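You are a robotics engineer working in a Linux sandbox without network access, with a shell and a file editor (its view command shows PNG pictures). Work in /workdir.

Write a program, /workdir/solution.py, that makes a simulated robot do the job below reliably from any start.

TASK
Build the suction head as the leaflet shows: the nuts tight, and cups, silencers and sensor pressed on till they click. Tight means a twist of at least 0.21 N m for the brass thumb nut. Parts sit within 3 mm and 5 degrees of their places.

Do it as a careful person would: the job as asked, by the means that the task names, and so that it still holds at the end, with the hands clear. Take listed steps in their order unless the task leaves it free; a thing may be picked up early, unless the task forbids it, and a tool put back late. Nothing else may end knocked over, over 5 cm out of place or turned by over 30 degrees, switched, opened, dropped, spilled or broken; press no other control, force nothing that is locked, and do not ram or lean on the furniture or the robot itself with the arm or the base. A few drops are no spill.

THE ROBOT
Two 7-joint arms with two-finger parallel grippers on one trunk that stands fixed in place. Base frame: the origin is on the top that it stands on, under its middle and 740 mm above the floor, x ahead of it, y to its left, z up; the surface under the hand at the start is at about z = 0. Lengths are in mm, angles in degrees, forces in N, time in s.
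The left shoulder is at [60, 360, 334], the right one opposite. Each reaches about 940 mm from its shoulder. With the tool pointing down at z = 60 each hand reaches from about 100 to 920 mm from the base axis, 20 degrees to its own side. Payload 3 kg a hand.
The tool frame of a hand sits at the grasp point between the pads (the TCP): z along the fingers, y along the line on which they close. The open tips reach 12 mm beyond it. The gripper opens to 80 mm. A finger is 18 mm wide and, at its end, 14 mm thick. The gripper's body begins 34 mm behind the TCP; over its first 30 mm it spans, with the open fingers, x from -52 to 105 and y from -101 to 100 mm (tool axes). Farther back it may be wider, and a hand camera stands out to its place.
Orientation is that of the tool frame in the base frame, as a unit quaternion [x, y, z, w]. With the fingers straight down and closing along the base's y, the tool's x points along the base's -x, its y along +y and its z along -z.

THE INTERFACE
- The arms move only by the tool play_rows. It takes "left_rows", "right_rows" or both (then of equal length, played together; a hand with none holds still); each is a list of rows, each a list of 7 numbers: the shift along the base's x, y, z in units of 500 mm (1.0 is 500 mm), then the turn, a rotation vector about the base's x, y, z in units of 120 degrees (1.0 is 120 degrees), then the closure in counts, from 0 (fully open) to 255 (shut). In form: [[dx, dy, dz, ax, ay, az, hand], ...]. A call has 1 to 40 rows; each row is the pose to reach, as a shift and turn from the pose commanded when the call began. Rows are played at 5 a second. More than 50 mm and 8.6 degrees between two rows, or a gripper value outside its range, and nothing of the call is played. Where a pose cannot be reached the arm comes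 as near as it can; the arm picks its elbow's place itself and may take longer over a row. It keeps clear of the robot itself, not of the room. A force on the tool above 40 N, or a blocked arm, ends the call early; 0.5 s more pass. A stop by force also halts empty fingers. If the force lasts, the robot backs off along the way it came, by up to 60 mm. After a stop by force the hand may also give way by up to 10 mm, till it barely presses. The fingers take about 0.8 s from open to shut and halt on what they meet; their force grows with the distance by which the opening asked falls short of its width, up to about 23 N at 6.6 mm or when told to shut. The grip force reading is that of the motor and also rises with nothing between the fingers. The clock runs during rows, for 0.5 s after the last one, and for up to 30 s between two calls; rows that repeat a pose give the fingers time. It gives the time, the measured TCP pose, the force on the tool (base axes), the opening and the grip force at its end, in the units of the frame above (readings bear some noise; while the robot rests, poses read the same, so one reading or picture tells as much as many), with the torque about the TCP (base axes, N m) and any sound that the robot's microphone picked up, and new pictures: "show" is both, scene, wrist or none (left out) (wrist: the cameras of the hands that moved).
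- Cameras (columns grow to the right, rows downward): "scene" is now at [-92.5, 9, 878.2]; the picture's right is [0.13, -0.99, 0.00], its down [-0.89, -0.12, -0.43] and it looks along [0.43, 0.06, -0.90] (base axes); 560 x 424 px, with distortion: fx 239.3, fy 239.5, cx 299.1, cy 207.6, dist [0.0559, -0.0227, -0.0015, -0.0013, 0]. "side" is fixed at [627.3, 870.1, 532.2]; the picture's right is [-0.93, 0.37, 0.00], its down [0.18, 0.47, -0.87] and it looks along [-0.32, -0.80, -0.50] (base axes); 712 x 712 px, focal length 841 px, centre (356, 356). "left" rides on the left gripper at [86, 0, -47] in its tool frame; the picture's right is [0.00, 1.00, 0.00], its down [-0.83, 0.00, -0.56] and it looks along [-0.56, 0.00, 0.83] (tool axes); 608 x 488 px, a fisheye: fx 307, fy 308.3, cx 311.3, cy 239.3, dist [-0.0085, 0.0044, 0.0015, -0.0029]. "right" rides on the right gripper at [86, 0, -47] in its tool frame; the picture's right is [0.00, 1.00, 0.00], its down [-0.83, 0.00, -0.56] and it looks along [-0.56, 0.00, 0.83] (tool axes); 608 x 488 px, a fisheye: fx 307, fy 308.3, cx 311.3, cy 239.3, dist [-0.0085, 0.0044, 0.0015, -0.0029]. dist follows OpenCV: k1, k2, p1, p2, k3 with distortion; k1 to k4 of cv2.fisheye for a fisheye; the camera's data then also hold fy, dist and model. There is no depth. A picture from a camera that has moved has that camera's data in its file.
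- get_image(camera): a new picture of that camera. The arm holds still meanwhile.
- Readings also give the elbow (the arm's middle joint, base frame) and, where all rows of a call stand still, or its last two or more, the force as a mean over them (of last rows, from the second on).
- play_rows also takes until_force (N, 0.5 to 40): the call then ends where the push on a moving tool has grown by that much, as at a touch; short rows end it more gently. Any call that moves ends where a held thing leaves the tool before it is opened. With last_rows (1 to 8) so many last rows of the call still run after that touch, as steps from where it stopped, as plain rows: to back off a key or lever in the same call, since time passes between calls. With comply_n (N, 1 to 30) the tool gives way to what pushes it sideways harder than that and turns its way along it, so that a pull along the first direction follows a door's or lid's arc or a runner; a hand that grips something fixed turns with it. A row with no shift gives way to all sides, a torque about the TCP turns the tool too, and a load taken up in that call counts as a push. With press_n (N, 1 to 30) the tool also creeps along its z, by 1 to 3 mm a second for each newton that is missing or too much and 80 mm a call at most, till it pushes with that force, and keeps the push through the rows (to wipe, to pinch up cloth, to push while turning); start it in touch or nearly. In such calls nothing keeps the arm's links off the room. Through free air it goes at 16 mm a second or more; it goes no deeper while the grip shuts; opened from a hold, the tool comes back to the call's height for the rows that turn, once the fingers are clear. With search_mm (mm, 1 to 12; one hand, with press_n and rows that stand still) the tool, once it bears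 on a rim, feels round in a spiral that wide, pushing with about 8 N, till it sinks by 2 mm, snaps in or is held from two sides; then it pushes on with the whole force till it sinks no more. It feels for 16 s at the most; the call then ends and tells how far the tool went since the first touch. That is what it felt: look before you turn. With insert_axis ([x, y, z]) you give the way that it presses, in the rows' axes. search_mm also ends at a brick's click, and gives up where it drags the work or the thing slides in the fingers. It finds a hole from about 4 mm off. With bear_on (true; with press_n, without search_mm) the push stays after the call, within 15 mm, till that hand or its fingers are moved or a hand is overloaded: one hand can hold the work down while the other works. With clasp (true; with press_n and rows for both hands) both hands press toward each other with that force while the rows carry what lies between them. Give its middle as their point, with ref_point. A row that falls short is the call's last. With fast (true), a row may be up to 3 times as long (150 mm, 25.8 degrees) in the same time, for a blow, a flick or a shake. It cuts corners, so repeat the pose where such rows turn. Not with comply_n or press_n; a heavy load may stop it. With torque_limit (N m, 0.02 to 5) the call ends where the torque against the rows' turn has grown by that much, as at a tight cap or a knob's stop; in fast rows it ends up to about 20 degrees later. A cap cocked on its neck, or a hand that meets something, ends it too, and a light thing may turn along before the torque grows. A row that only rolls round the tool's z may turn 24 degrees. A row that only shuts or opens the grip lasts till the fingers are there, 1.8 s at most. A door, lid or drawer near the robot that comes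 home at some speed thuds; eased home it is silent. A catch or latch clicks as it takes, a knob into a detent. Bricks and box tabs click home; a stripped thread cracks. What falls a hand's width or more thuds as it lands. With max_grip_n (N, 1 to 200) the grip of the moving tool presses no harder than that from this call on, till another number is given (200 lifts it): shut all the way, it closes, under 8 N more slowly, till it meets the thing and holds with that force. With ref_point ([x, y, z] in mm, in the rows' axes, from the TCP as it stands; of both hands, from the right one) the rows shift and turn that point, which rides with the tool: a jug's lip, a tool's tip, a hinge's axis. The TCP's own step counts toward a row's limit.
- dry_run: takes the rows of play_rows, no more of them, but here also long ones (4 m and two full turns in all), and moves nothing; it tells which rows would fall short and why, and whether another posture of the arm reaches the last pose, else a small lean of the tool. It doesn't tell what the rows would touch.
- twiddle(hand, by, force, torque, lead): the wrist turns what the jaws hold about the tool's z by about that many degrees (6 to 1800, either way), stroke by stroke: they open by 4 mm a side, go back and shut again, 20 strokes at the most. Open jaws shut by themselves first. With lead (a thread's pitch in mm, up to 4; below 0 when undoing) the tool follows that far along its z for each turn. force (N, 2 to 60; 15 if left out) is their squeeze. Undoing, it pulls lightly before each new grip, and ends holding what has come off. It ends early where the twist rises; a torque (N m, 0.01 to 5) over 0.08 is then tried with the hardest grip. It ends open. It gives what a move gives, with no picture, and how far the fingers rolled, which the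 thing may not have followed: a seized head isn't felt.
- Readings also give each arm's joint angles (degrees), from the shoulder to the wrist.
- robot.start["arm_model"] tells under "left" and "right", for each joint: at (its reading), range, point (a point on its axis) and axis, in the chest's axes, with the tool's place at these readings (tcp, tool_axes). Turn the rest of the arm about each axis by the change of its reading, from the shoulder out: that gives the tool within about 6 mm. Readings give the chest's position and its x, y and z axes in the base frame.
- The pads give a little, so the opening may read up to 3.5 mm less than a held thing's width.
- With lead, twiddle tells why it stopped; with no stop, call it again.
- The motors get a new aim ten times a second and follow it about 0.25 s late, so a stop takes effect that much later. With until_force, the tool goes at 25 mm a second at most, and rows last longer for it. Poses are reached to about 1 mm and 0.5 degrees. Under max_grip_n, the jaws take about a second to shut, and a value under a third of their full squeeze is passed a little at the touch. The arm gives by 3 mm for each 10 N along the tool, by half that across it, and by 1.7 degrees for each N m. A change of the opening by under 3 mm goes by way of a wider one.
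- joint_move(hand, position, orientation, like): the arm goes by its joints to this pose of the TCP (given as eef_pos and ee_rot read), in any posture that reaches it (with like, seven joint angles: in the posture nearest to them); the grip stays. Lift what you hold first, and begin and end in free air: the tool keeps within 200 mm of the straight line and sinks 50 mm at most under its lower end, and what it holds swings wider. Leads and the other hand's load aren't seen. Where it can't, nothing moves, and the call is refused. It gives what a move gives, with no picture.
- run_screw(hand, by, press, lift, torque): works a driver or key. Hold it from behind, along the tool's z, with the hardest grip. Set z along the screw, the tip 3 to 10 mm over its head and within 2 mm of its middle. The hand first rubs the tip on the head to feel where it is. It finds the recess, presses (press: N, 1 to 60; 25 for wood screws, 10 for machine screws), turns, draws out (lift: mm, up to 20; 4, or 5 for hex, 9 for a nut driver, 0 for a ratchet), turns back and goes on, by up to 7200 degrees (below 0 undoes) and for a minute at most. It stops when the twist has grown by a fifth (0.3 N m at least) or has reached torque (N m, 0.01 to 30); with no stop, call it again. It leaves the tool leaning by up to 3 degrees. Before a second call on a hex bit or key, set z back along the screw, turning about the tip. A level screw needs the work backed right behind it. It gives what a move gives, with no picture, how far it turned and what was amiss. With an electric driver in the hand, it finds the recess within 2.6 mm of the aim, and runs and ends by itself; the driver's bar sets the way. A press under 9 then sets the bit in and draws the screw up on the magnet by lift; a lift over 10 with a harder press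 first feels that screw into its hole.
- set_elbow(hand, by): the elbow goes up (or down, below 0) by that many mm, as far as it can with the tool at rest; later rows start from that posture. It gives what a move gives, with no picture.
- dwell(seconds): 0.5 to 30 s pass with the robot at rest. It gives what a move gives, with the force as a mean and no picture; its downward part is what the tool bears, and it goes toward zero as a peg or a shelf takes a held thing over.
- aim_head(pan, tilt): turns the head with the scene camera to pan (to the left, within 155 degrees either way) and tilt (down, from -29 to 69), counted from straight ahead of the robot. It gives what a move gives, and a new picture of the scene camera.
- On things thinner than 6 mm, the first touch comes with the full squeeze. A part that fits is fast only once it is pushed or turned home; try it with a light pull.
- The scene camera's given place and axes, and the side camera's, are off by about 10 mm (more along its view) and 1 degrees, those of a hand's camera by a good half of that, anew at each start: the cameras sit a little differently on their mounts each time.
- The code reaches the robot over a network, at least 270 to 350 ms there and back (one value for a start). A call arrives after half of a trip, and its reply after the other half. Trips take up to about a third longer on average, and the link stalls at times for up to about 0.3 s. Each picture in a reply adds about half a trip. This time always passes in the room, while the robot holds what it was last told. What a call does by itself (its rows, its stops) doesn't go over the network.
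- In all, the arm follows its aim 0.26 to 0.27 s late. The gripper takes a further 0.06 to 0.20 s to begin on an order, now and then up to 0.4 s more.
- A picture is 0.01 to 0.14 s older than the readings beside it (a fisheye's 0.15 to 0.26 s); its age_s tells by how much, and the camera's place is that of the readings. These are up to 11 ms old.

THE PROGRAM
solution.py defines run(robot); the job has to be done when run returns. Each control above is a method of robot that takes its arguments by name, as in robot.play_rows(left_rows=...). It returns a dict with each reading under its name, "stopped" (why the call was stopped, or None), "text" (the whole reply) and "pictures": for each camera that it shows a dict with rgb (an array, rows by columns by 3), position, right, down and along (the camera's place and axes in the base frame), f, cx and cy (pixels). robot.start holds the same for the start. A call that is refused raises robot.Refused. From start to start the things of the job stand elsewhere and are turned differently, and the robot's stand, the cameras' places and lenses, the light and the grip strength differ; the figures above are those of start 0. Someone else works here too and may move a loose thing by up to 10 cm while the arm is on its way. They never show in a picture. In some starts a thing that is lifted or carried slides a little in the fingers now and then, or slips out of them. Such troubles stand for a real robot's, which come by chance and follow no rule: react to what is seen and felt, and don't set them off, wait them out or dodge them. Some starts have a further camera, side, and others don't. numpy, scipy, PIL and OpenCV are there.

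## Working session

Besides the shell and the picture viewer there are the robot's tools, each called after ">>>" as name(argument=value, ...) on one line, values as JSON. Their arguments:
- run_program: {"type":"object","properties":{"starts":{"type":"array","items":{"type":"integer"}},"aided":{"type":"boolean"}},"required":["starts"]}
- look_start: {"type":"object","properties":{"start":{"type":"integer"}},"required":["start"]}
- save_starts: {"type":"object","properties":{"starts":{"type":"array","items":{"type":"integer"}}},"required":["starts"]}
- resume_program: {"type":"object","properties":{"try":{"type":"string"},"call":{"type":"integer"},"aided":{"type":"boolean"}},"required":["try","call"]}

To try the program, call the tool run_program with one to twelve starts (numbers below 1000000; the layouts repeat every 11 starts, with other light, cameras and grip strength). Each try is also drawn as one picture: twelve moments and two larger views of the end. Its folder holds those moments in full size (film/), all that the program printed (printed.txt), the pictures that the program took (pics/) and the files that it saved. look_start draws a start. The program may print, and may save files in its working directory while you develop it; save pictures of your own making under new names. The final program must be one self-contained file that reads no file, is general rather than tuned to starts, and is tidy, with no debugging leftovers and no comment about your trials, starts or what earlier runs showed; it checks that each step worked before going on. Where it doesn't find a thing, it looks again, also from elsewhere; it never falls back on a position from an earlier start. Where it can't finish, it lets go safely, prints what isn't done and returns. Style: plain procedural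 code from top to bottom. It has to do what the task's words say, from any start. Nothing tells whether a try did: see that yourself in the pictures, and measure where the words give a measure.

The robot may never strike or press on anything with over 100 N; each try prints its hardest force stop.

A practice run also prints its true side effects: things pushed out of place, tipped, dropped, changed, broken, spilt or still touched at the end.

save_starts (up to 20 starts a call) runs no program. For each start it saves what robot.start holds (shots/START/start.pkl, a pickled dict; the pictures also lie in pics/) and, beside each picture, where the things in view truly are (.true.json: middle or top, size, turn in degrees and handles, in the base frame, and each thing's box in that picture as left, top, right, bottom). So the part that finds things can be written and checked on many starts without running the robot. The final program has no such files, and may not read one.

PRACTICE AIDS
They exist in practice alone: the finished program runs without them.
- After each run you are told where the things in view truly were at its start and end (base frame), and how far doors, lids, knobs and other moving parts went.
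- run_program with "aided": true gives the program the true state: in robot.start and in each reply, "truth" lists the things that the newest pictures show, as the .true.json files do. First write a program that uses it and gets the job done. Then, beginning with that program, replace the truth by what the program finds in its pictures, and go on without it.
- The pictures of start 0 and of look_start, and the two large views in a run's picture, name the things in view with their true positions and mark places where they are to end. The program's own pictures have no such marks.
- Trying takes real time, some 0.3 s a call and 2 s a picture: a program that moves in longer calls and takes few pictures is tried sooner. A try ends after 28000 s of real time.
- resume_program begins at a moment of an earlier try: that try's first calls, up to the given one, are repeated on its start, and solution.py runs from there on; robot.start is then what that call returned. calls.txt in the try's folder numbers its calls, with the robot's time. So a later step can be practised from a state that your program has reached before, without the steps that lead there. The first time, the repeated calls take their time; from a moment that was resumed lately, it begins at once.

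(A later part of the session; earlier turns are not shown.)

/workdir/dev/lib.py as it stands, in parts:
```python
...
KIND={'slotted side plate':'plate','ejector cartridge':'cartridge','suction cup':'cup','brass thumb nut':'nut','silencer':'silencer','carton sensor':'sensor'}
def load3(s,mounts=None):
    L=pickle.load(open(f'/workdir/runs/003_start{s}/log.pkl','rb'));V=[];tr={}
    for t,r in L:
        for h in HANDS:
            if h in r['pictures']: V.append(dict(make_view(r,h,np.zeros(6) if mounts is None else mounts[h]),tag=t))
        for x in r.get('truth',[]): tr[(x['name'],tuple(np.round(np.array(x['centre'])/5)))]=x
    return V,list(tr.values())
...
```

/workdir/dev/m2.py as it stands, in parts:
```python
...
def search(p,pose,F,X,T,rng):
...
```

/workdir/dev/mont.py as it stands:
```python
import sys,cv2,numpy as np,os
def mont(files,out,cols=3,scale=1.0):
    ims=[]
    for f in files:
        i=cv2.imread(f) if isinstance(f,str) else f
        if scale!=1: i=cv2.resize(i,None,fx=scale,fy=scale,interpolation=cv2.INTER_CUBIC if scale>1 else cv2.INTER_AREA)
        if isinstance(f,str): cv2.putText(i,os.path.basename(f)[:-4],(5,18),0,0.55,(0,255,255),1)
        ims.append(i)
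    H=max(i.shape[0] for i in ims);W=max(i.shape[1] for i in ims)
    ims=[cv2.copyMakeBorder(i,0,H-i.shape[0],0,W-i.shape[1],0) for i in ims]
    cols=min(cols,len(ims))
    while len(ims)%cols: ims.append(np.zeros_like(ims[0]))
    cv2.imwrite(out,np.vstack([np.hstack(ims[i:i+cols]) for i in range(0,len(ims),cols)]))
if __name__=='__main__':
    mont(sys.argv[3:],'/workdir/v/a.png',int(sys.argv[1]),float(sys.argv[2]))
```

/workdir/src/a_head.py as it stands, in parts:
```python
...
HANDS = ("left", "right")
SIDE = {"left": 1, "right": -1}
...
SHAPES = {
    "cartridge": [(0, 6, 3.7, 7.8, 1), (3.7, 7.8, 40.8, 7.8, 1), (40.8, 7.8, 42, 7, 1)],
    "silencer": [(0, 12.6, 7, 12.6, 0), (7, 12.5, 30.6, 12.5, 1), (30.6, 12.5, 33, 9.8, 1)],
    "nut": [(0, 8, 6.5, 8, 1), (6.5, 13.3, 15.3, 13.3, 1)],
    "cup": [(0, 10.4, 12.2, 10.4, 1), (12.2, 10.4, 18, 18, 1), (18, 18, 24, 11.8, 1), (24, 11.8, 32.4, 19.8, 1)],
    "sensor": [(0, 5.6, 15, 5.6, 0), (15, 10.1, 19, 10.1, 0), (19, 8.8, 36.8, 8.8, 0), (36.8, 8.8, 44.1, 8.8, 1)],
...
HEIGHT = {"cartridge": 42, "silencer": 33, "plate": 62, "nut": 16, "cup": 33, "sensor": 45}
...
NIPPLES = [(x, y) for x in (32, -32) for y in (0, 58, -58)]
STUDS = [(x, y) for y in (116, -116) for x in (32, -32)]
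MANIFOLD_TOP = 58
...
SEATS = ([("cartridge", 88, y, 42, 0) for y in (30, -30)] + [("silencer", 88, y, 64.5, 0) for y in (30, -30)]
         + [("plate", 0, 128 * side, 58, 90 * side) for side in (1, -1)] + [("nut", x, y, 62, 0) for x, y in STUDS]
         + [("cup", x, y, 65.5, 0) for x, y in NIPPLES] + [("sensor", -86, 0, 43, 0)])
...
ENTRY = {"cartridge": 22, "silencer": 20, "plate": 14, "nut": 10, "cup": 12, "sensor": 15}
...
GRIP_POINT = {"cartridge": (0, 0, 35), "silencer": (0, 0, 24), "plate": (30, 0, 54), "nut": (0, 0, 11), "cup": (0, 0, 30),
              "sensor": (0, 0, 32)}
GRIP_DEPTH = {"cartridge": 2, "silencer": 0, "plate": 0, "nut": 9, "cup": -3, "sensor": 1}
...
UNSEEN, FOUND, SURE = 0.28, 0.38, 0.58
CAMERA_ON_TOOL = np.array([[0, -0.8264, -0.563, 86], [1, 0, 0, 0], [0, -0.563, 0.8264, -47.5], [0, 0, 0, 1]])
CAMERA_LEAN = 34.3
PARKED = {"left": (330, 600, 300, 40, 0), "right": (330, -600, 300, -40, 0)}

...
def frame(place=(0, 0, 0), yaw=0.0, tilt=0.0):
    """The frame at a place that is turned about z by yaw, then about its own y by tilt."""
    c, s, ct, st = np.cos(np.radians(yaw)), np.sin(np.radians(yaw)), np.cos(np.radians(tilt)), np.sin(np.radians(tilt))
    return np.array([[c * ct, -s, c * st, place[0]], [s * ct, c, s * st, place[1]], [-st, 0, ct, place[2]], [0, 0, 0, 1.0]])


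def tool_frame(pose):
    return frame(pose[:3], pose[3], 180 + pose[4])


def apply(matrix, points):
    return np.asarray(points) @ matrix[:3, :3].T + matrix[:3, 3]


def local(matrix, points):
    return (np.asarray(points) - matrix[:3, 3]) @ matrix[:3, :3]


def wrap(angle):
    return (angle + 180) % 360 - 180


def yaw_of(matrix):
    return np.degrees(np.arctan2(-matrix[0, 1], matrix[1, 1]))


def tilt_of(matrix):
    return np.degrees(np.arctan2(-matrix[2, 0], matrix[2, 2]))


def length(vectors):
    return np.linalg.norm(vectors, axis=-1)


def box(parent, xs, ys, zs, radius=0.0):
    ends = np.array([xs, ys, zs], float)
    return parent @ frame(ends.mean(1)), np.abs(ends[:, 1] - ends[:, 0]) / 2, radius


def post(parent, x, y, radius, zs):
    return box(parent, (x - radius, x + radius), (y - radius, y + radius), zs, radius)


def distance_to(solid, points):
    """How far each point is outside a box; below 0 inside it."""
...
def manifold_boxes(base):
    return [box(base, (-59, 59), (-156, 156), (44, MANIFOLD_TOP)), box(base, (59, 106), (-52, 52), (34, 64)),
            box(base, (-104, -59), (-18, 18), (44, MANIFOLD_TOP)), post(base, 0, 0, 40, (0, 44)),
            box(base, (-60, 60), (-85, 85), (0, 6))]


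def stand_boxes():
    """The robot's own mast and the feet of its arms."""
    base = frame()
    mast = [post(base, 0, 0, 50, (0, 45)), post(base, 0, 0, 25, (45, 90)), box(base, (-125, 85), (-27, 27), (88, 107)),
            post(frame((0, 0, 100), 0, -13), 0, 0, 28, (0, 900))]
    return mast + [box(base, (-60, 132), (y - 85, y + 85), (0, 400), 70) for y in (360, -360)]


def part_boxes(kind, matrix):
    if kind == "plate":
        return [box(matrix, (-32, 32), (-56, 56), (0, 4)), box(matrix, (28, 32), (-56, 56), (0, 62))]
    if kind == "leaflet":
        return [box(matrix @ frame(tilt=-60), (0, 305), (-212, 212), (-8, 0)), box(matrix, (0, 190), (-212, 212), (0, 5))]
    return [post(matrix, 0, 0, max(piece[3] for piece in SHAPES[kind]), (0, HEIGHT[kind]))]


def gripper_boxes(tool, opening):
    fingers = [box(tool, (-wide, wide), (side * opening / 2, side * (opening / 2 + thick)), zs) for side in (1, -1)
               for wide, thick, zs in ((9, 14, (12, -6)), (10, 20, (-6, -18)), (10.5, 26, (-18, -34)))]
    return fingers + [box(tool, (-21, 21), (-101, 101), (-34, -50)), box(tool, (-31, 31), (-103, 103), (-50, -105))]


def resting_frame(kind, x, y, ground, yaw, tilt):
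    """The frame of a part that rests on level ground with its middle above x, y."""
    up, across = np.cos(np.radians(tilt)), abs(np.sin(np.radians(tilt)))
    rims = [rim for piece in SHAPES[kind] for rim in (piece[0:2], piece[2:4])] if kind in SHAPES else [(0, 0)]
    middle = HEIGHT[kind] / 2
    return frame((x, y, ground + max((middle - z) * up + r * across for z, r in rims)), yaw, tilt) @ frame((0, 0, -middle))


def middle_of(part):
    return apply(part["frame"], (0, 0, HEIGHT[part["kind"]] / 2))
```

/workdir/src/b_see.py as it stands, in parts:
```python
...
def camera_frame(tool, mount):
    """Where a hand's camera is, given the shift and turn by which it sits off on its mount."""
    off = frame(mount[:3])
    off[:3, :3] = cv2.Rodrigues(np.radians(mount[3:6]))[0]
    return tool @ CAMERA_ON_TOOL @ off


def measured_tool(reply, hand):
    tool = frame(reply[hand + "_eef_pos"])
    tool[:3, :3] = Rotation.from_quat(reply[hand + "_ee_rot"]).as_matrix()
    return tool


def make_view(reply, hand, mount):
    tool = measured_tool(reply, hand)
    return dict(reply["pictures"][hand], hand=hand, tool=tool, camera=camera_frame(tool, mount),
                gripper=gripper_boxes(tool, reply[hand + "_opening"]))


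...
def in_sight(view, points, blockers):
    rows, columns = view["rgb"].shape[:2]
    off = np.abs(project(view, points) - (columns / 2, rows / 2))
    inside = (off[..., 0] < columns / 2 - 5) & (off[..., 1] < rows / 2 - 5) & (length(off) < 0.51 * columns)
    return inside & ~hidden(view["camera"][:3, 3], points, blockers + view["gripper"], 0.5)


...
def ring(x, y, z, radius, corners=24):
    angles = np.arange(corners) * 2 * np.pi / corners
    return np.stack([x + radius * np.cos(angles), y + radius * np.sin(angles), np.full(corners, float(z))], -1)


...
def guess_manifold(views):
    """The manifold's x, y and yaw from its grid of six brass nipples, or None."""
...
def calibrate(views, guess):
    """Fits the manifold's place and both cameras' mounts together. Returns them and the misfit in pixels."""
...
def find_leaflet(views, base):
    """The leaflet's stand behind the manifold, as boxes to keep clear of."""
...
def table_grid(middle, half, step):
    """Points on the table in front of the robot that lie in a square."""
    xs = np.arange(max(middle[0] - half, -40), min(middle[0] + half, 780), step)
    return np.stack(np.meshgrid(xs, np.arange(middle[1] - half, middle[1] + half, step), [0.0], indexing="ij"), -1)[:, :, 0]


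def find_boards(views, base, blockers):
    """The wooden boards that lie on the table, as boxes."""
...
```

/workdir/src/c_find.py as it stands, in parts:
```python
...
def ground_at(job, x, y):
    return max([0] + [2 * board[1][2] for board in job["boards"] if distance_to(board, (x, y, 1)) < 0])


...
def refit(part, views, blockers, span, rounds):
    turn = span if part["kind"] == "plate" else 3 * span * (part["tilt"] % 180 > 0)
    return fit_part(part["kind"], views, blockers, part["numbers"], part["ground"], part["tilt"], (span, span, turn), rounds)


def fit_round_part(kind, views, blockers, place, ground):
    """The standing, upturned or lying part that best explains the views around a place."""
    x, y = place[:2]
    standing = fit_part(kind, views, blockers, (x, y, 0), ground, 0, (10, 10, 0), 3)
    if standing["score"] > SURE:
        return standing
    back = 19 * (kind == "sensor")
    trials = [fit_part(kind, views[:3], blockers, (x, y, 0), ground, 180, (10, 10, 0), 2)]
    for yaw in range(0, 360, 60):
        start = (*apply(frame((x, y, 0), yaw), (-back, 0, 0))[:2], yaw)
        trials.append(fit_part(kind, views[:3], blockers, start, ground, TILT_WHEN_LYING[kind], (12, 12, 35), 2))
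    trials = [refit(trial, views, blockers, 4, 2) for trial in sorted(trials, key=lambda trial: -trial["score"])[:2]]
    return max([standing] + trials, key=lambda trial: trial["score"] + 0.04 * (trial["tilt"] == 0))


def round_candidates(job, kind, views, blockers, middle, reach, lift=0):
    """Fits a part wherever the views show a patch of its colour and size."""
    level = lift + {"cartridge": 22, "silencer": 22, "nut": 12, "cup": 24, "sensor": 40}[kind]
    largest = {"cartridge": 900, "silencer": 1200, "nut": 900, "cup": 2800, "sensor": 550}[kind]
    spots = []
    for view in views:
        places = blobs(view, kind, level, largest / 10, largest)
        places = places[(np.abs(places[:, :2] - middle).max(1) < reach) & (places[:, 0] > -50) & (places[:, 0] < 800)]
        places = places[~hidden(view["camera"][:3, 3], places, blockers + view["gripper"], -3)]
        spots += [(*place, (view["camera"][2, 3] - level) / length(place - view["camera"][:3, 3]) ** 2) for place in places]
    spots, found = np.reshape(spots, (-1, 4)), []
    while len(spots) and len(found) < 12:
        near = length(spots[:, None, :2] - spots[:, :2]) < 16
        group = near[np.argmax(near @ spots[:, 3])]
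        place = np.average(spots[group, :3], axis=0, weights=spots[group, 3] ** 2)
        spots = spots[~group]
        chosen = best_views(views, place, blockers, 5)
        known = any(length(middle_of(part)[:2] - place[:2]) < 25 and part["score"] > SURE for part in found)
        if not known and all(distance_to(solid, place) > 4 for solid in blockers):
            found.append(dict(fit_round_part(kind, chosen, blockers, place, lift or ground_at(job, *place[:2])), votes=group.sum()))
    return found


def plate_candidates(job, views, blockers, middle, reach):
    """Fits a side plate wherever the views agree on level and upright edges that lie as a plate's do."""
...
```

```bash
cd /workdir/src; cat > ../dev/ed.py <<'EOF'
def sub(p,a,b):
    p='/workdir/src/'+p; s=open(p).read(); assert s.count(a)==1,(p,s.count(a),a); open(p,'w').write(s.replace(a,b))
def fn(p,name,new):
    import re
    p='/workdir/src/'+p; s=open(p).read(); i=s.index('def %s('%name) if s.startswith('def %s('%name) else s.index('\ndef %s('%name)+1
    m=re.search(r'\n\n\n',s[i:]); j=i+m.end() if m else len(s)
    open(p,'w').write(s[:i]+(new.strip('\n')+'\n\n\n' if new else '')+s[j:])
EOF
PYTHONPATH=../dev python3 - <<'EOF'
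from ed import *
sub('a_head.py','''    return mast + [box(base, (-60, 132), (y - 85, y + 85), (0, 400), 70) for y in (360, -360)]''',
'''    return mast + [solid for y in (360, -360) for solid in (box(base, (-60, 132), (y - 78, y + 78), (0, 400), 70),
                                                            box(base, (35, 100), (y - 98, y + 98), (0, 25), 20))]''')
sub('a_head.py','''PARKED = {"left": (330, 600, 300, 40, 0), "right": (330, -600, 300, -40, 0)}''','''SHOULDER = {"left": np.array([60, 360]), "right": np.array([60, -360])}
PARKED = {"left": (400, 590, 310, 20, 25), "right": (400, -590, 310, -20, 25)}''')
sub('c_find.py','''    if standing["score"] > SURE:
        return standing
''','')
sub('c_find.py','''def round_candidates(job, kind, views, blockers, middle, reach, lift=0):''','''def round_candidates(job, kind, views, blockers, middle, reach, lift):''')
sub('c_find.py','''dict(fit_round_part(kind, chosen, blockers, place, lift or ground_at(job, *place[:2])), votes=group.sum())''','''fit_round_part(kind, chosen, blockers, place, lift or ground_at(job, *place[:2]))''')
open('/workdir/src/c_find.py','a').write('''def still_needed(job, kind):
    return sum(seat["kind"] == kind for seat in job["seats"])


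def sight_blockers(job):
    return job["fixed"] + [solid for seat in job["filled"] for solid in part_boxes(seat["kind"], seat["frame"])]


def grip_point(part):
    return apply(part["frame"], GRIP_POINT[part["kind"]])


def least_score(part):
    return FOUND - 0.05 * (part["kind"] == "plate") + 0.05 * (part["tilt"] != 0)


def add_parts(job, kind, views, middle, reach, lift=0):
    """Adds what the views show of a kind, near a place, to the known loose parts."""
    blockers = sight_blockers(job)
    if kind == "plate":
        found = plate_candidates(job, views, blockers, middle, reach)
    else:
        found = round_candidates(job, kind, views, blockers, middle, reach, lift)
    for part in sorted(found, key=lambda part: -part["score"]):
        known = [other for other in job["parts"] if other["kind"] == kind]
        apart = all(length(grip_point(part) - grip_point(other)) > 15 and length(middle_of(part) - middle_of(other)) > 15
                    for other in known)
        free = all(distance_to(solid, grip_point(part) if kind == "plate" else middle_of(part)) > (0 if kind == "plate" else 5)
                   for solid in blockers)
        if part["score"] > least_score(part) and apart and free and len(known) < still_needed(job, kind):
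            job["parts"].append(part)


def missing_kinds(job):
    return [kind for kind in HEIGHT if sum(part["kind"] == kind for part in job["parts"]) < still_needed(job, kind)]


''')
EOF
cat > d_move.py <<'EOF'
# ---------------------------------------------------------------- reach and clearance

def surface_points(boxes, spacing):
    points = []
    for matrix, half, _ in boxes:
        lattice = np.stack(np.meshgrid(*[np.linspace(-h, h, int(np.ceil(2 * h / spacing)) + 1) for h in half]), -1).reshape(-1, 3)
        points.append(apply(matrix, lattice[(np.abs(lattice) > half - 1e-6).any(1)]))
    return np.vstack(points)


BODY_POINTS = np.vstack([surface_points(gripper_boxes(frame(), 0)[-2:-1], 7), surface_points(
    gripper_boxes(frame(), 0)[-1:] + [box(frame(), (-53, -20), (-19, 19), (-47, -105)),
                                      box(frame(), (66, 108), (-24, 24), (-42, -90)),
                                      box(frame(), (20, 100), (-24, 24), (-55, -105))], 14)])


def hand_points(opening):
    """Points all over a gripper with its camera, in the tool's frame."""
    return np.vstack([surface_points(gripper_boxes(frame(), opening)[:-2], 5), BODY_POINTS])


def part_points(kind):
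    if kind == "plate":
        return surface_points(part_boxes(kind, frame()), 10)
    return np.vstack([ring(0, 0, z0 + share * (z1 - z0), r0 + share * (r1 - r0), 16)
                      for z0, r0, z1, r1, _ in SHAPES[kind] for share in np.linspace(0, 1, int((z1 - z0) / 6) + 2)])


def obstacles(job, without=None):
    solids = sight_blockers(job) + job["fittings"] + job["boards"]
    solids += [(matrix @ frame((0, 0, 5)), half + (-22, -22, 4), 0) for matrix, half, _ in job["boards"] if min(half[:2]) > 35]
    return solids + [solid for part in job["parts"] if part is not without for solid in part_boxes(part["kind"], part["frame"])]


def clearance(poses, points, solids):
    """The least gap, up to 20 mm, that points in the tool's frame keep from the solids over some poses."""
    least = 20.0
    for pose in poses:
        placed = apply(tool_frame(pose), points)
        low, high = placed.min(0) - 20, placed.max(0) + 20
        for solid in solids:
            middle, half = solid[0][:3, 3], np.abs(solid[0][:3, :3]) @ solid[1]
            if (middle + half > low).all() and (middle - half < high).all():
                least = distance_to(solid, placed[placed[:, 2] < middle[2] + half[2] + 20]).min(initial=least)
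    return least


def lowest(pose, points):
    return apply(tool_frame(pose), points)[:, 2].min()


def bearing(hand, pose):
    return np.degrees(np.arctan2(pose[1] - SHOULDER[hand][1], pose[0] - SHOULDER[hand][0]))


def wrist_turn(hand, pose):
    """About how far the last joint is from the middle of its range at a pose."""
    return wrap(pose[3] - bearing(hand, pose) + 45 * SIDE[hand])


def awkwardness(hand, pose):
    """A cost for poses near the arm's limits; infinite for those that are surely beyond them."""
    wrist = apply(tool_frame(pose), (0, 0, -210)) - (*SHOULDER[hand], 334)
    if not 240 < length(wrist) < 830 or abs(wrist_turn(hand, pose)) > 160:
        return np.inf
    return abs(length(wrist) - 470) / 25 + max(abs(length(wrist) - 510) - 190, 0) / 3 + (wrist_turn(hand, pose) / 45) ** 2


def arm_at(model, joints):
    """The joints' points and axes and the tool's frame for some joint angles."""
    matrix, points, axes = frame(), [], []
    for point, axis, change in zip(model["points"], model["axes"], np.radians(joints - model["at"])):
        points.append(apply(matrix, point))
        axes.append(matrix[:3, :3] @ axis)
        step = np.eye(4)
        step[:3, :3] = cv2.Rodrigues(axis * change)[0]
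        step[:3, 3] = point - step[:3, :3] @ point
        matrix = matrix @ step
    return np.array(points), np.array(axes), matrix @ model["tool"]


def arm_follows(job, hand, poses):
    """Whether the arm can go from where it is through the poses, with its wrist and forearm clear of things."""
    model, joints = job["arms"][hand], np.array(job["reply"][hand + "_joint angles"])
    solids = job["fixed"][len(stand_boxes()):] + job["fittings"]
    for pose in poses:
        goal = tool_frame(pose)
        for attempt in range(12):
            points, axes, tool = arm_at(model, joints)
            error = np.r_[(goal[:3, 3] - tool[:3, 3]) / 300, cv2.Rodrigues(goal[:3, :3] @ tool[:3, :3].T)[0].ravel()]
            if length(error) < 0.006:
                break
            jacobian = np.vstack([np.cross(axes, tool[:3, 3] - points).T / 300, axes.T])
            inverse = jacobian.T @ np.linalg.inv(jacobian @ jacobian.T + 1e-3 * np.eye(6))
            drift = np.clip(joints, model["low"] + 15, model["high"] - 15) - joints - joints * (0, 0, 0.2, 0, 0.1, 0, 0)
            joints = joints + np.degrees(inverse @ error) + (attempt == 0) * 0.5 * (drift - inverse @ jacobian @ drift)
            joints = np.clip(joints, model["low"], model["high"])
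        else:
            return False
        links = np.vstack([apply(goal, [(0, 0, -140), (0, 0, -200), (0, 0, -240)]), np.linspace(points[3], points[5], 6),
                           points[5] + 60 * axes[5], points[5] - 60 * axes[5]])
        if links[:, 2].min() < 65 or any(distance_to(solid, links).min() < 60 for solid in solids):
            return False
    return True


# ---------------------------------------------------------------- paths

def shifted(pose, offset):
    return np.asarray(pose, float) + np.r_[offset, 0, 0]


def backed_off(pose, distance):
    return shifted(pose, -distance * tool_frame(pose)[:3, 2])


def straight(start, end, step=25.0):
    """The poses after start on the direct way to end."""
    change = np.asarray(end, float) - start
    change[3] = wrap(change[3])
    count = int(max(length(change[:3]) / step, length(change[3:]) / 7.5)) + 1
    return [start + change * index / count for index in range(1, count + 1)]


def swing(hand, start, end):
    """The poses after start on the way to end that keeps off the shoulder and within the wrist's range."""
    poses = np.linspace(start, end, 400)
    outward = poses[:, :2] - SHOULDER[hand]
    radii = length(outward)
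    poses[:, :2] += outward * (np.maximum(radii, np.minimum(np.linspace(radii[0], radii[-1], 400), 340)) / radii - 1)[:, None]
    poses[:, 3] = np.linspace(wrist_turn(hand, start), wrist_turn(hand, end), 400) + bearing(hand, poses.T) - 45 * SIDE[hand]
    changes = np.diff(poses, axis=0)
    rows = np.r_[0, np.cumsum(np.maximum(length(changes[:, :3]) / 40, length(changes[:, 3:]) / 7.5))]
    return list(poses[np.searchsorted(rows, np.linspace(0, rows[-1], int(rows[-1]) + 2)[1:]).clip(0, 399)])


def route(hand, start, end, points, solids):
    """A clear way up, across and down from start to end for points in the tool's frame, or None."""
    start, end = np.asarray(start, float), np.asarray(end, float)
    hub = np.array([380, 100 * SIDE[hand], 330])
    for floor, by_hub in ((85, False), (115, False), (145, False), (200, False), (145, True), (290, True)):
        first, last = (shifted(pose, (0, 0, max(floor - lowest(pose, points), 0))) for pose in (start, end))
        corners = [first] + [np.r_[hub, first[3:]], np.r_[hub, last[3:]]] * by_hub + [last]
        across = [pose for here, there in zip(corners, corners[1:]) for pose in swing(hand, here, there)]
        up = straight(start, first) + [first] if first[2] > start[2] else []
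        down = [last] + straight(last, end) if last[2] > end[2] else []
        needed = 15 if floor < 145 else max(min(15, clearance([first, last], points, solids) - 1), 1)
        if clearance(across, points, solids) > needed and clearance(up + down, points, solids) > 0.5:
            return up + across + down
    return None


def look_pose(target, distance, yaw, slant):
    """The pose from which the hand's camera looks at a target, at a slant from straight down."""
    pose = np.array([0, 0, 0, yaw, CAMERA_LEAN - slant])
    return shifted(pose, target - apply(tool_frame(pose) @ CAMERA_ON_TOOL, (0, 0, distance)))


# ---------------------------------------------------------------- moving

def pose_now(job, hand):
    tool = measured_tool(job["reply"], hand)
    return np.array([*tool[:3, 3], yaw_of(tool), wrap(tilt_of(tool) - 180)])


def closure(opening):
    return int(round(255 * (1 - np.clip(opening, 0, 80) / 80)))


def rows_for(job, hand, poses):
    now, rows, last = measured_tool(job["reply"], hand), [], np.zeros(3)
    for pose in poses:
        turn = Rotation.from_matrix(tool_frame(pose)[:3, :3] @ now[:3, :3].T).as_rotvec(degrees=True)
        last = turn - 360 * turn / length(turn) if length(turn - last) > 180 else turn
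        rows.append([*((pose[:3] - now[:3, 3]) / 500).tolist(), *(last / 120).tolist(), closure(job["opening"][hand])])
    return rows


def play(job, **arguments):
    job["reply"] = job["robot"].play_rows(**arguments)
    job["sounds"] += " " + str(job["reply"].get("heard", ""))
    return job["reply"]["stopped"]


def move(job, hand, poses, look=False, **options):
    """Takes a hand through poses, and a picture at their end if asked. Returns why it was stopped, or None."""
    poses = list(poses) + [poses[-1]] * (2 * look)
    while poses:
        rows = list(itertools.takewhile(lambda row: length(np.array(row[3:6])) < 1.45, rows_for(job, hand, poses[:40])))
        poses = poses[len(rows):]
        stopped = play(job, show="wrist" if look and not poses else "none", **{hand + "_rows": rows}, **options)
        if stopped:
            return stopped
    return None


def move_to(job, hand, pose, step=25.0, **options):
    return move(job, hand, straight(pose_now(job, hand), pose, step), **options)


def set_grip(job, hand, opening):
    """Opens or shuts the jaws in place and returns the opening that they come to."""
    job["opening"][hand] = opening
    play(job, **{hand + "_rows": [[0, 0, 0, 0, 0, 0, closure(opening)]] * 2})
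    return job["reply"][hand + "_opening"]


def view_now(job, hand):
    if hand not in job["reply"]["pictures"]:
        job["reply"] = dict(job["reply"], pictures=job["robot"].get_image(camera=hand)["pictures"])
    return make_view(job["reply"], hand, job["mounts"][hand])


def has_arrived(job, hand, pose, within):
    return length(pose_now(job, hand)[:3] - pose[:3]) < within and length(wrap(pose_now(job, hand)[3:] - pose[3:])) < 4


def travel(job, hand, pose, look=False):
    """Takes an empty hand to a pose by a clear way, and tells whether it got there."""
    way = route(hand, pose_now(job, hand), pose, hand_points(job["opening"][hand]), obstacles(job))
    return bool(way) and arm_follows(job, hand, way) and not move(job, hand, way, look) and has_arrived(job, hand, pose, 10)


def park(job, hand):
    if not has_arrived(job, hand, np.array(PARKED[hand]), 20) and not travel(job, hand, np.array(PARKED[hand])):
        here = pose_now(job, hand)
        above = shifted(here, (0, 0, max(320 - here[2], 0)))
        if not move_to(job, hand, above, until_force=10):
            move(job, hand, swing(hand, pose_now(job, hand), np.array(PARKED[hand])))


def other_hand(hand):
    return HANDS[hand == "left"]


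# ---------------------------------------------------------------- looking around

def look_with_both(job, poses):
    """Moves both hands together, high above everything, and returns their views from there."""
    ways = {hand: swing(hand, pose_now(job, hand), np.array(poses[hand])) for hand in HANDS}
    count = max(len(way) for way in ways.values()) + 2
    play(job, show="wrist", **{hand + "_rows": rows_for(job, hand, (way + [way[-1]] * count)[:count]) for hand, way in ways.items()})
    return [view_now(job, hand) for hand in HANDS]


def look_from(job, hand, poses):
    park(job, other_hand(hand))
    job["opening"][hand] = 80
    return [view_now(job, hand) for pose in poses if travel(job, hand, pose, look=True)]


def overview_poses(x, y, height):
    return {hand: look_pose((x, y * SIDE[hand], 0), height, 0, 0) for hand in HANDS}


def survey(job):
    """Finds the manifold, calibrates the hand cameras on it and maps the table. Tells whether that worked."""
    far = [view_now(job, hand) for hand in HANDS]
    for x, y, height in ((380, 330, 450), (330, 200, 500), (480, 420, 480)):
        near = look_with_both(job, overview_poses(x, y, height))
        guess = guess_manifold(near)
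        if guess is None:
            continue
        base = frame((guess[0], guess[1], 0), guess[2])
        job["fixed"] = stand_boxes() + manifold_boxes(base) + part_boxes("leaflet", base @ frame((150, 0, 0)))
        far += look_with_both(job, PARKED)
        for hand in HANDS:
            side = SIDE[hand]
            poses = [look_pose(apply(base, (along, side * aside, 60)), distance, side * yaw, slant) for along, aside, distance, yaw, slant
                     in ((-10, 0, 280, 20, 28), (-20, 0, 230, -35, 0), (10, 0, 280, -150, 28), (0, 110, 290, -90, 38))]
            near += look_from(job, hand, poses + [look_pose((330, 330 * side, 0), 330, -50 * side, 0)])
        if all(sum(view["hand"] == hand for view in near) >= 4 for hand in HANDS):
            base, job["mounts"], misfit = calibrate(near, guess)
            if misfit < 0.8:
                break
        for hand in HANDS:
            park(job, hand)
    else:
        return False
    views = [dict(view, camera=camera_frame(view["tool"], job["mounts"][view["hand"]])) for view in far + near]
    job["base"] = base
    job["fixed"] = stand_boxes() + manifold_boxes(base) + find_leaflet(views, base)
    job["fittings"] = ([post(base, x, y, 9.5, (58, 65)) for x, y in NIPPLES] + [post(base, x, y, 4, (65, 77)) for x, y in NIPPLES]
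                       + [post(base, x, y, 4, (58, 72)) for x, y in STUDS])
    job["boards"] = find_boards(views, base, job["fixed"])
    for seat, (_, x, y, z, yaw) in zip(job["seats"], SEATS):
        seat["frame"] = base @ frame((x, y, z), yaw)
    for kind in HEIGHT:
        add_parts(job, kind, views, base[:2, 3], 660)
    return True


def views_around(job, place, count, slant):
    """Fresh views of a place from different sides, by the hand that is nearer."""
    hand = min(HANDS, key=lambda hand: abs(length(place[:2] - SHOULDER[hand]) - 480) + 150 * has_arrived(job, hand, np.array(PARKED[hand]), 20))
    views, sides = [], []
    poses = [look_pose((place[0], place[1], 20), distance, yaw, slant) for distance in (240, 340) for yaw in range(0, 360, 30)]
    poses = [pose for pose in poses if awkwardness(hand, pose) < np.inf]
    while poses and len(views) < count:
        turn = wrist_turn(hand, pose_now(job, hand))
        poses.sort(key=lambda pose: abs(wrist_turn(hand, pose) - turn) + 2 * pose[2])
        pose = poses.pop(0)
        if all(abs(wrap(pose[3] - side)) > 80 for side in sides):
            seen = look_from(job, hand, [pose])
            views, sides = views + seen, sides + [pose[3]] * len(seen)
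    return views


def look_again(job, kind, place):
    """Looks afresh at the loose parts around a place."""
    views = views_around(job, place, 3, 25)
    blockers = sight_blockers(job)
    for part in list(job["parts"]):
        if length(middle_of(part)[:2] - place[:2]) < 150 and sum(in_sight(view, grip_point(part), blockers) for view in views) > 1:
            if refit(part, views, blockers, 1.5, 1)["score"] < least_score(part):
                forget(job, part)
    for lift in (0, MANIFOLD_TOP):
        for lacking in missing_kinds(job):
            add_parts(job, lacking, views, place[:2], 220, lift)


def search_everywhere(job, kind):
    """Goes over the whole table, and looks under the manifold's edges, till no part of a kind is lacking."""
    base = job["base"]
    for x, y, slant in ((-170, 0, 25), (0, 160, 50), (0, -160, 50), (90, 0, 40), (-60, 0, 50), (0, 430, 25), (0, -430, 25)):
        if kind in missing_kinds(job):
            place = apply(base, (x, y, 0))
            views = views_around(job, place, 3, slant)
            for lift in (0, MANIFOLD_TOP):
                for lacking in missing_kinds(job):
                    add_parts(job, lacking, views, place[:2], 350, lift)


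def forget(job, part):
    job["parts"] = [other for other in job["parts"] if other is not part]


EOF
cat > e_plan.py <<'EOF'
# ---------------------------------------------------------------- planning how to carry a part

def grips_on(part):
    """The ways to lay the pads on a part, as (cost, pose, whether the part is then held squarely)."""
    kind, heading = part["kind"], yaw_of(part["frame"])
    lying = part["tilt"] % 180 != 0
    point, depth = grip_point(part), GRIP_DEPTH[kind]
    if kind == "plate":
        ways = [(abs(aside) / 3 + 3 * extra, apply(part["frame"], (30, aside, 54)), heading + turn, pitch, extra, extra < 10)
                for turn in (90, -90) for pitch in (0, 15, -15, 30) for aside in (0, 26, -26, 48, -48) for extra in (0, 8, 16.5)]
    elif lying:
        ways = [(extra, point, heading + turn, pitch, extra, True)
                for turn in (90, -90) for pitch in range(-30, 56, 5) for extra in (-3, 1, 5, 9)[kind != "cup":]]
        ways += [(10 + extra, middle_of(part), heading + turn, pitch, extra, False)
                 for turn in (0, 180) for pitch in (0, 20, -20, 35, 50) for extra in (2, 7)]
    else:
        pitches = (0, 10, -10, 20, -20, 30, 40, 50) if part["tilt"] == 0 else (0, -15, -25, 25, 35, 45, 55)
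        ways = [(2 * abs(extra - depth), point, yaw, pitch, extra, True)
                for yaw in range(0, 360, 15) for pitch in pitches for extra in sorted({depth, min(depth + 8, 9)})]
    return [(cost, backed_off(np.array([*at, yaw, pitch]), extra), square) for cost, at, yaw, pitch, extra, square in ways]


def clear_grips(part, solids):
    """The grips on a part for which the open hand has room."""
    kind, grips, hands = part["kind"], [], {}
    solids = [solid for solid in solids if distance_to(solid, middle_of(part)) < 220]
    surface = part_points(kind)
    for cost, pose, square in grips_on(part):
        held = np.linalg.inv(tool_frame(pose)) @ part["frame"]
        points = apply(held, surface)
        width = 2 * np.abs(points[(np.abs(points[:, 0]) < 10) & (points[:, 2] < 13), 1]).max(initial=2)
        for slack in (16, 8):
            opening = round(width + slack)
            if opening not in hands:
                hands[opening] = hand_points(opening)
            room = clearance([pose], hands[opening], solids) if lowest(pose, hands[opening]) > 1.5 else 0
            if 2 < room < 20 and pose[4]:
                room = min(room, clearance([backed_off(pose, back) for back in (15, 30, 50)], hands[opening], solids))
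            if room > (6 if slack > 8 else 2):
                grips.append({"cost": cost + 150 / room + (16 - slack) / 2, "pose": pose, "square": square, "held": held,
                              "width": width, "opening": opening})
                break
    return grips


def carried_points(kind, grip):
    return np.vstack([hand_points(grip["width"]), apply(grip["held"], part_points(kind))])


def way_out(part, grip, solids):
    """The poses that free a gripped part from under any overhang and lift it, or None."""
    pose, load, hand = grip["pose"], apply(grip["held"], part_points(part["kind"])), hand_points(grip["width"])
    solids = [solid for solid in solids if distance_to(solid, pose[:3]) < 260]
    raised = shifted(pose, (0, 0, 4))
    least = min(clearance([raised], load, solids) - 0.5, 4)
    for slide in (0, 12, 25, 45, 70, 95):
        ways = []
        for direction in range(0, 360, 30) if slide else [0]:
            aside = shifted(raised, apply(frame(yaw=direction), (slide, 0, 0)))
            level, lift = straight(raised, aside, 12), straight(aside, shifted(aside, (0, 0, 65)), 17)
            room = clearance(lift, load, solids)
            if room > 4 and clearance(level, load, solids) > least and clearance(level + lift, hand, solids) > 1.5:
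                ways.append((room, [raised] + (level + [aside]) * bool(slide) + lift))
        if ways:
            return max(ways, key=lambda way: way[0])[1]
    return None


def pitch_for(kind, held, tilt):
    """The hand's pitch at which a held part has a tilt about the line that the jaws close on."""
    return wrap(tilt - 180 - np.degrees(np.arctan2(held[0, 2], held[2, 2])))


def seated_pose(held, seat, yaw):
    """The hand's pose when the part that it holds is in a seat. Only a round part leaves the yaw free."""
    pose = np.array([0, 0, 0, 0, pitch_for(seat["kind"], held, 0)])
    pose[3] = yaw_of(seat["frame"]) - yaw_of(tool_frame(pose) @ held) if seat["kind"] == "plate" else yaw
    return shifted(pose, seat["frame"][:3, 3] - (tool_frame(pose) @ held)[:3, 3])


def set_down_pose(kind, held, spot, yaw, pitch):
    pose = np.array([0, 0, 0, yaw, pitch], float)
    points = apply(tool_frame(pose) @ held, part_points(kind))
    return shifted(pose, np.r_[spot[:2] - points.mean(0)[:2], -points[:, 2].min()])


def stud_yaw(job, seat):
    """The hand's yaw over a stud with the jaws along the side plate's wall and the camera on its inner side."""
    return yaw_of(job["base"]) + 90 * np.sign(local(job["base"], seat["frame"][:3, 3])[1])


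def free_spots(job, hand, part, solids):
    """Roomy places on the table, the handiest first."""
    grid = table_grid(job["base"][:2, 3], 540, 20).reshape(-1, 3)
    room = np.min([distance_to(solid, grid + (0, 0, z)) for solid in solids for z in (5, 50)], axis=0)
    cost = (length(grid - middle_of(part)) / 8 + np.abs(length(grid[:, :2] - SHOULDER[hand]) - 480) / 4 - np.minimum(room, 130)
            + 1e6 * ((room < 60) | (grid[:, 0] < 120) | (grid[:, 0] > job["base"][0, 3] + 280)))
    spots = []
    while cost.min() < 1e5 and len(spots) < 3:
        spots.append(grid[cost.argmin()])
        cost[length(grid - spots[-1]) < 100] = 1e6
    return spots


def purposes(part, grip, seat):
    """What a grip is good for, as (cost, the hand's pitch at the end, the seat or None for the table)."""
    kind, pitch, held = part["kind"], grip["pose"][4], grip["held"]
    options = [(120 + abs(pitch) / 2 + 40 * (part["tilt"] != 0), pitch, None)]
    if not grip["square"]:
        return options
    if part["tilt"] == 0:
        if seat and abs(pitch) <= (0 if kind == "nut" else 20):
            options.append((abs(pitch), pitch, seat))
        return options
    for tilt in (0, 7, -7) if part["tilt"] != 180 else (100, -100, 110, -110):
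        end = pitch_for(kind, held, tilt)
        if -45 < end < 72:
            options.append((max(abs(pitch - 8), abs(end - 8)) / 2 + abs(tilt) % 100, end, None))
    return options


def endings(job, hand, kind, grip, pitch, seat, spots, solids):
    """The poses, handiest first, at which the hand could let go of a part in its seat or on the table."""
    if seat:
        yaws = {"plate": [0], "nut": [stud_yaw(job, seat)]}.get(kind, range(0, 360, 15))
        poses = [(0, seated_pose(grip["held"], seat, yaw)) for yaw in yaws]
    else:
        poses = [(10 * rank, set_down_pose(kind, grip["held"], spot, yaw, pitch))
                 for rank, spot in enumerate(spots) for yaw in range(0, 360, 30)]
    ranked, points = [], hand_points(grip["width"] + 9)
    for cost, pose in poses:
        cost += awkwardness(hand, pose) + abs(wrist_turn(hand, pose) - wrist_turn(hand, grip["pose"])) / 15
        if cost < np.inf and lowest(pose, points) > 2:
            room = 20 if kind == "nut" and seat else clearance([pose], points, solids)
            if room > 2:
                ranked.append((cost + 100 / room, pose))
    return [pose for _, pose in sorted(ranked, key=lambda entry: entry[0])]


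def above_end(kind, end, seat):
    return shifted(end, (0, 0, ENTRY[kind] + 6 if seat else 15))


def plans(job, part, seat):
    """Yields ways to bring a part to a seat, or else a step nearer to it (upright, or into the open), best first."""
    kind, solids = part["kind"], obstacles(job, part)
    options = []
    for grip in clear_grips(part, solids):
        for hand in HANDS:
            now = pose_now(job, hand)
            cost = (grip["cost"] + awkwardness(hand, grip["pose"]) + 4 * has_arrived(job, hand, np.array(PARKED[hand]), 20)
                    + abs(wrist_turn(hand, grip["pose"]) - wrist_turn(hand, now)) / 15
                    + sum(25 for failed in job["failed"] if length(failed[:3] - grip["pose"][:3]) < 20
                          and length(wrap(failed[3:] - grip["pose"][3:])) < 25))
            for extra, pitch, goal in purposes(part, grip, seat):
                reach = awkwardness(hand, np.r_[goal["frame"][:3, 3], bearing(hand, goal["frame"][:, 3]) - 45 * SIDE[hand], 0]) if goal else 0
                options.append((cost + extra + reach, hand, grip, pitch, goal))
    spots, setbacks = {}, {}
    for cost, hand, grip, pitch, goal in sorted(options, key=lambda option: option[0]):
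        sort = (hand, round(grip["pose"][4]), round(pitch), goal is None)
        if cost == np.inf or setbacks.get(sort, 0) >= 4:
            continue
        setbacks[sort] = setbacks.get(sort, 0) + 1
        if goal is None and hand not in spots:
            spots[hand] = free_spots(job, hand, part, solids)
        ends = endings(job, hand, kind, grip, pitch, goal, spots.get(hand), solids)
        hover = backed_off(grip["pose"], 50)
        approach = ends and route(hand, pose_now(job, hand), hover, hand_points(grip["opening"]), obstacles(job))
        if not approach or not arm_follows(job, hand, approach + [grip["pose"]]):
            continue
        out = way_out(part, grip, solids)
        for end in ends[:3 if goal else 10] if out else []:
            carry = route(hand, out[-1], above_end(kind, end, goal), carried_points(kind, grip), solids)
            whole = carry and approach + [grip["pose"]] + out + carry + [end, backed_off(end, 45)]
            if whole and arm_follows(job, hand, whole):
                yield {"hand": hand, "part": part, "seat": goal, "grip": grip, "approach": approach, "out": out + carry,
                       "end": end, "whole": whole, "cost": cost}
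                break


EOF
cd ../dev; cat >> lib.py <<'EOF'
SEN={1:(407,-228),2:(396,-18),3:(421,-440),4:(155,-91),5:(529,-139),6:(430,-430),7:(240,-58),8:(262,-163),9:(532,-261),10:(458,-294),11:(232,-252)}
def arm_models(st):
    return {h:{"at":np.array(m["at"]),"low":np.array(m["range"])[:,0],"high":np.array(m["range"])[:,1],"points":np.array(m["point"])+st["chest position"],"axes":np.array(m["axis"]),"tool":measured_tool(st,h)} for h,m in st["arm_model"].items()}
def mkpart(k,x,y,g=0,yaw=0,tilt=0): return dict(kind=k,frame=resting_frame(k,x,y,g,yaw,tilt),numbers=np.array([x,y,yaw]),ground=g,tilt=tilt,score=1)
EOF
cat > t11.py <<'EOF'
from lib import *
J=pickle.load(open('jobs.pkl','rb'))
for s in range(1,12):
    job=J[s];V,tr=load3(s,job['mounts']);base=job['base']
    L=pickle.load(open(f'/workdir/runs/003_start{s}/log.pkl','rb'))
    job.update(parts=[],filled=[],failed=[],seats=[dict(kind=k,frame=base@frame((x,y,z),yaw)) for k,x,y,z,yaw in SEATS],arms=arm_models(L[0][1]),reply={k:v for k,v in L[2][1].items() if k!='pictures'})
    job["fittings"] = ([post(base, x, y, 9.5, (58, 65)) for x, y in NIPPLES] + [post(base, x, y, 4, (65, 77)) for x, y in NIPPLES]+ [post(base, x, y, 4, (58, 72)) for x, y in STUDS])
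    job['fixed']=stand_boxes()+manifold_boxes(base)+job['leaf']
    for k in HEIGHT: add_parts(job,k,V,base[:2,3],660)
    bad=[(p['kind'],middle_of(p),p['score']) for p in job['parts'] if p['kind']!='sensor' and min(length(middle_of(p)-x['centre']) for x in tr if KIND.get(x['name'])==p['kind'])>3]
    print(s,missing_kinds(job),bad,flush=True)
pickle.dump(J,open('jobs2.pkl','wb'))
EOF
python3 t11.py
```

```text
1 [] []
2 [] []
3 [] []
4 [] []
5 [] []
6 [] []
7 [] []
8 [] []
9 [] []
10 [] [('cup', array([323.11,  62.98,  16.4 ]), np.float64(0.7683632954478132))]
11 [] []
```

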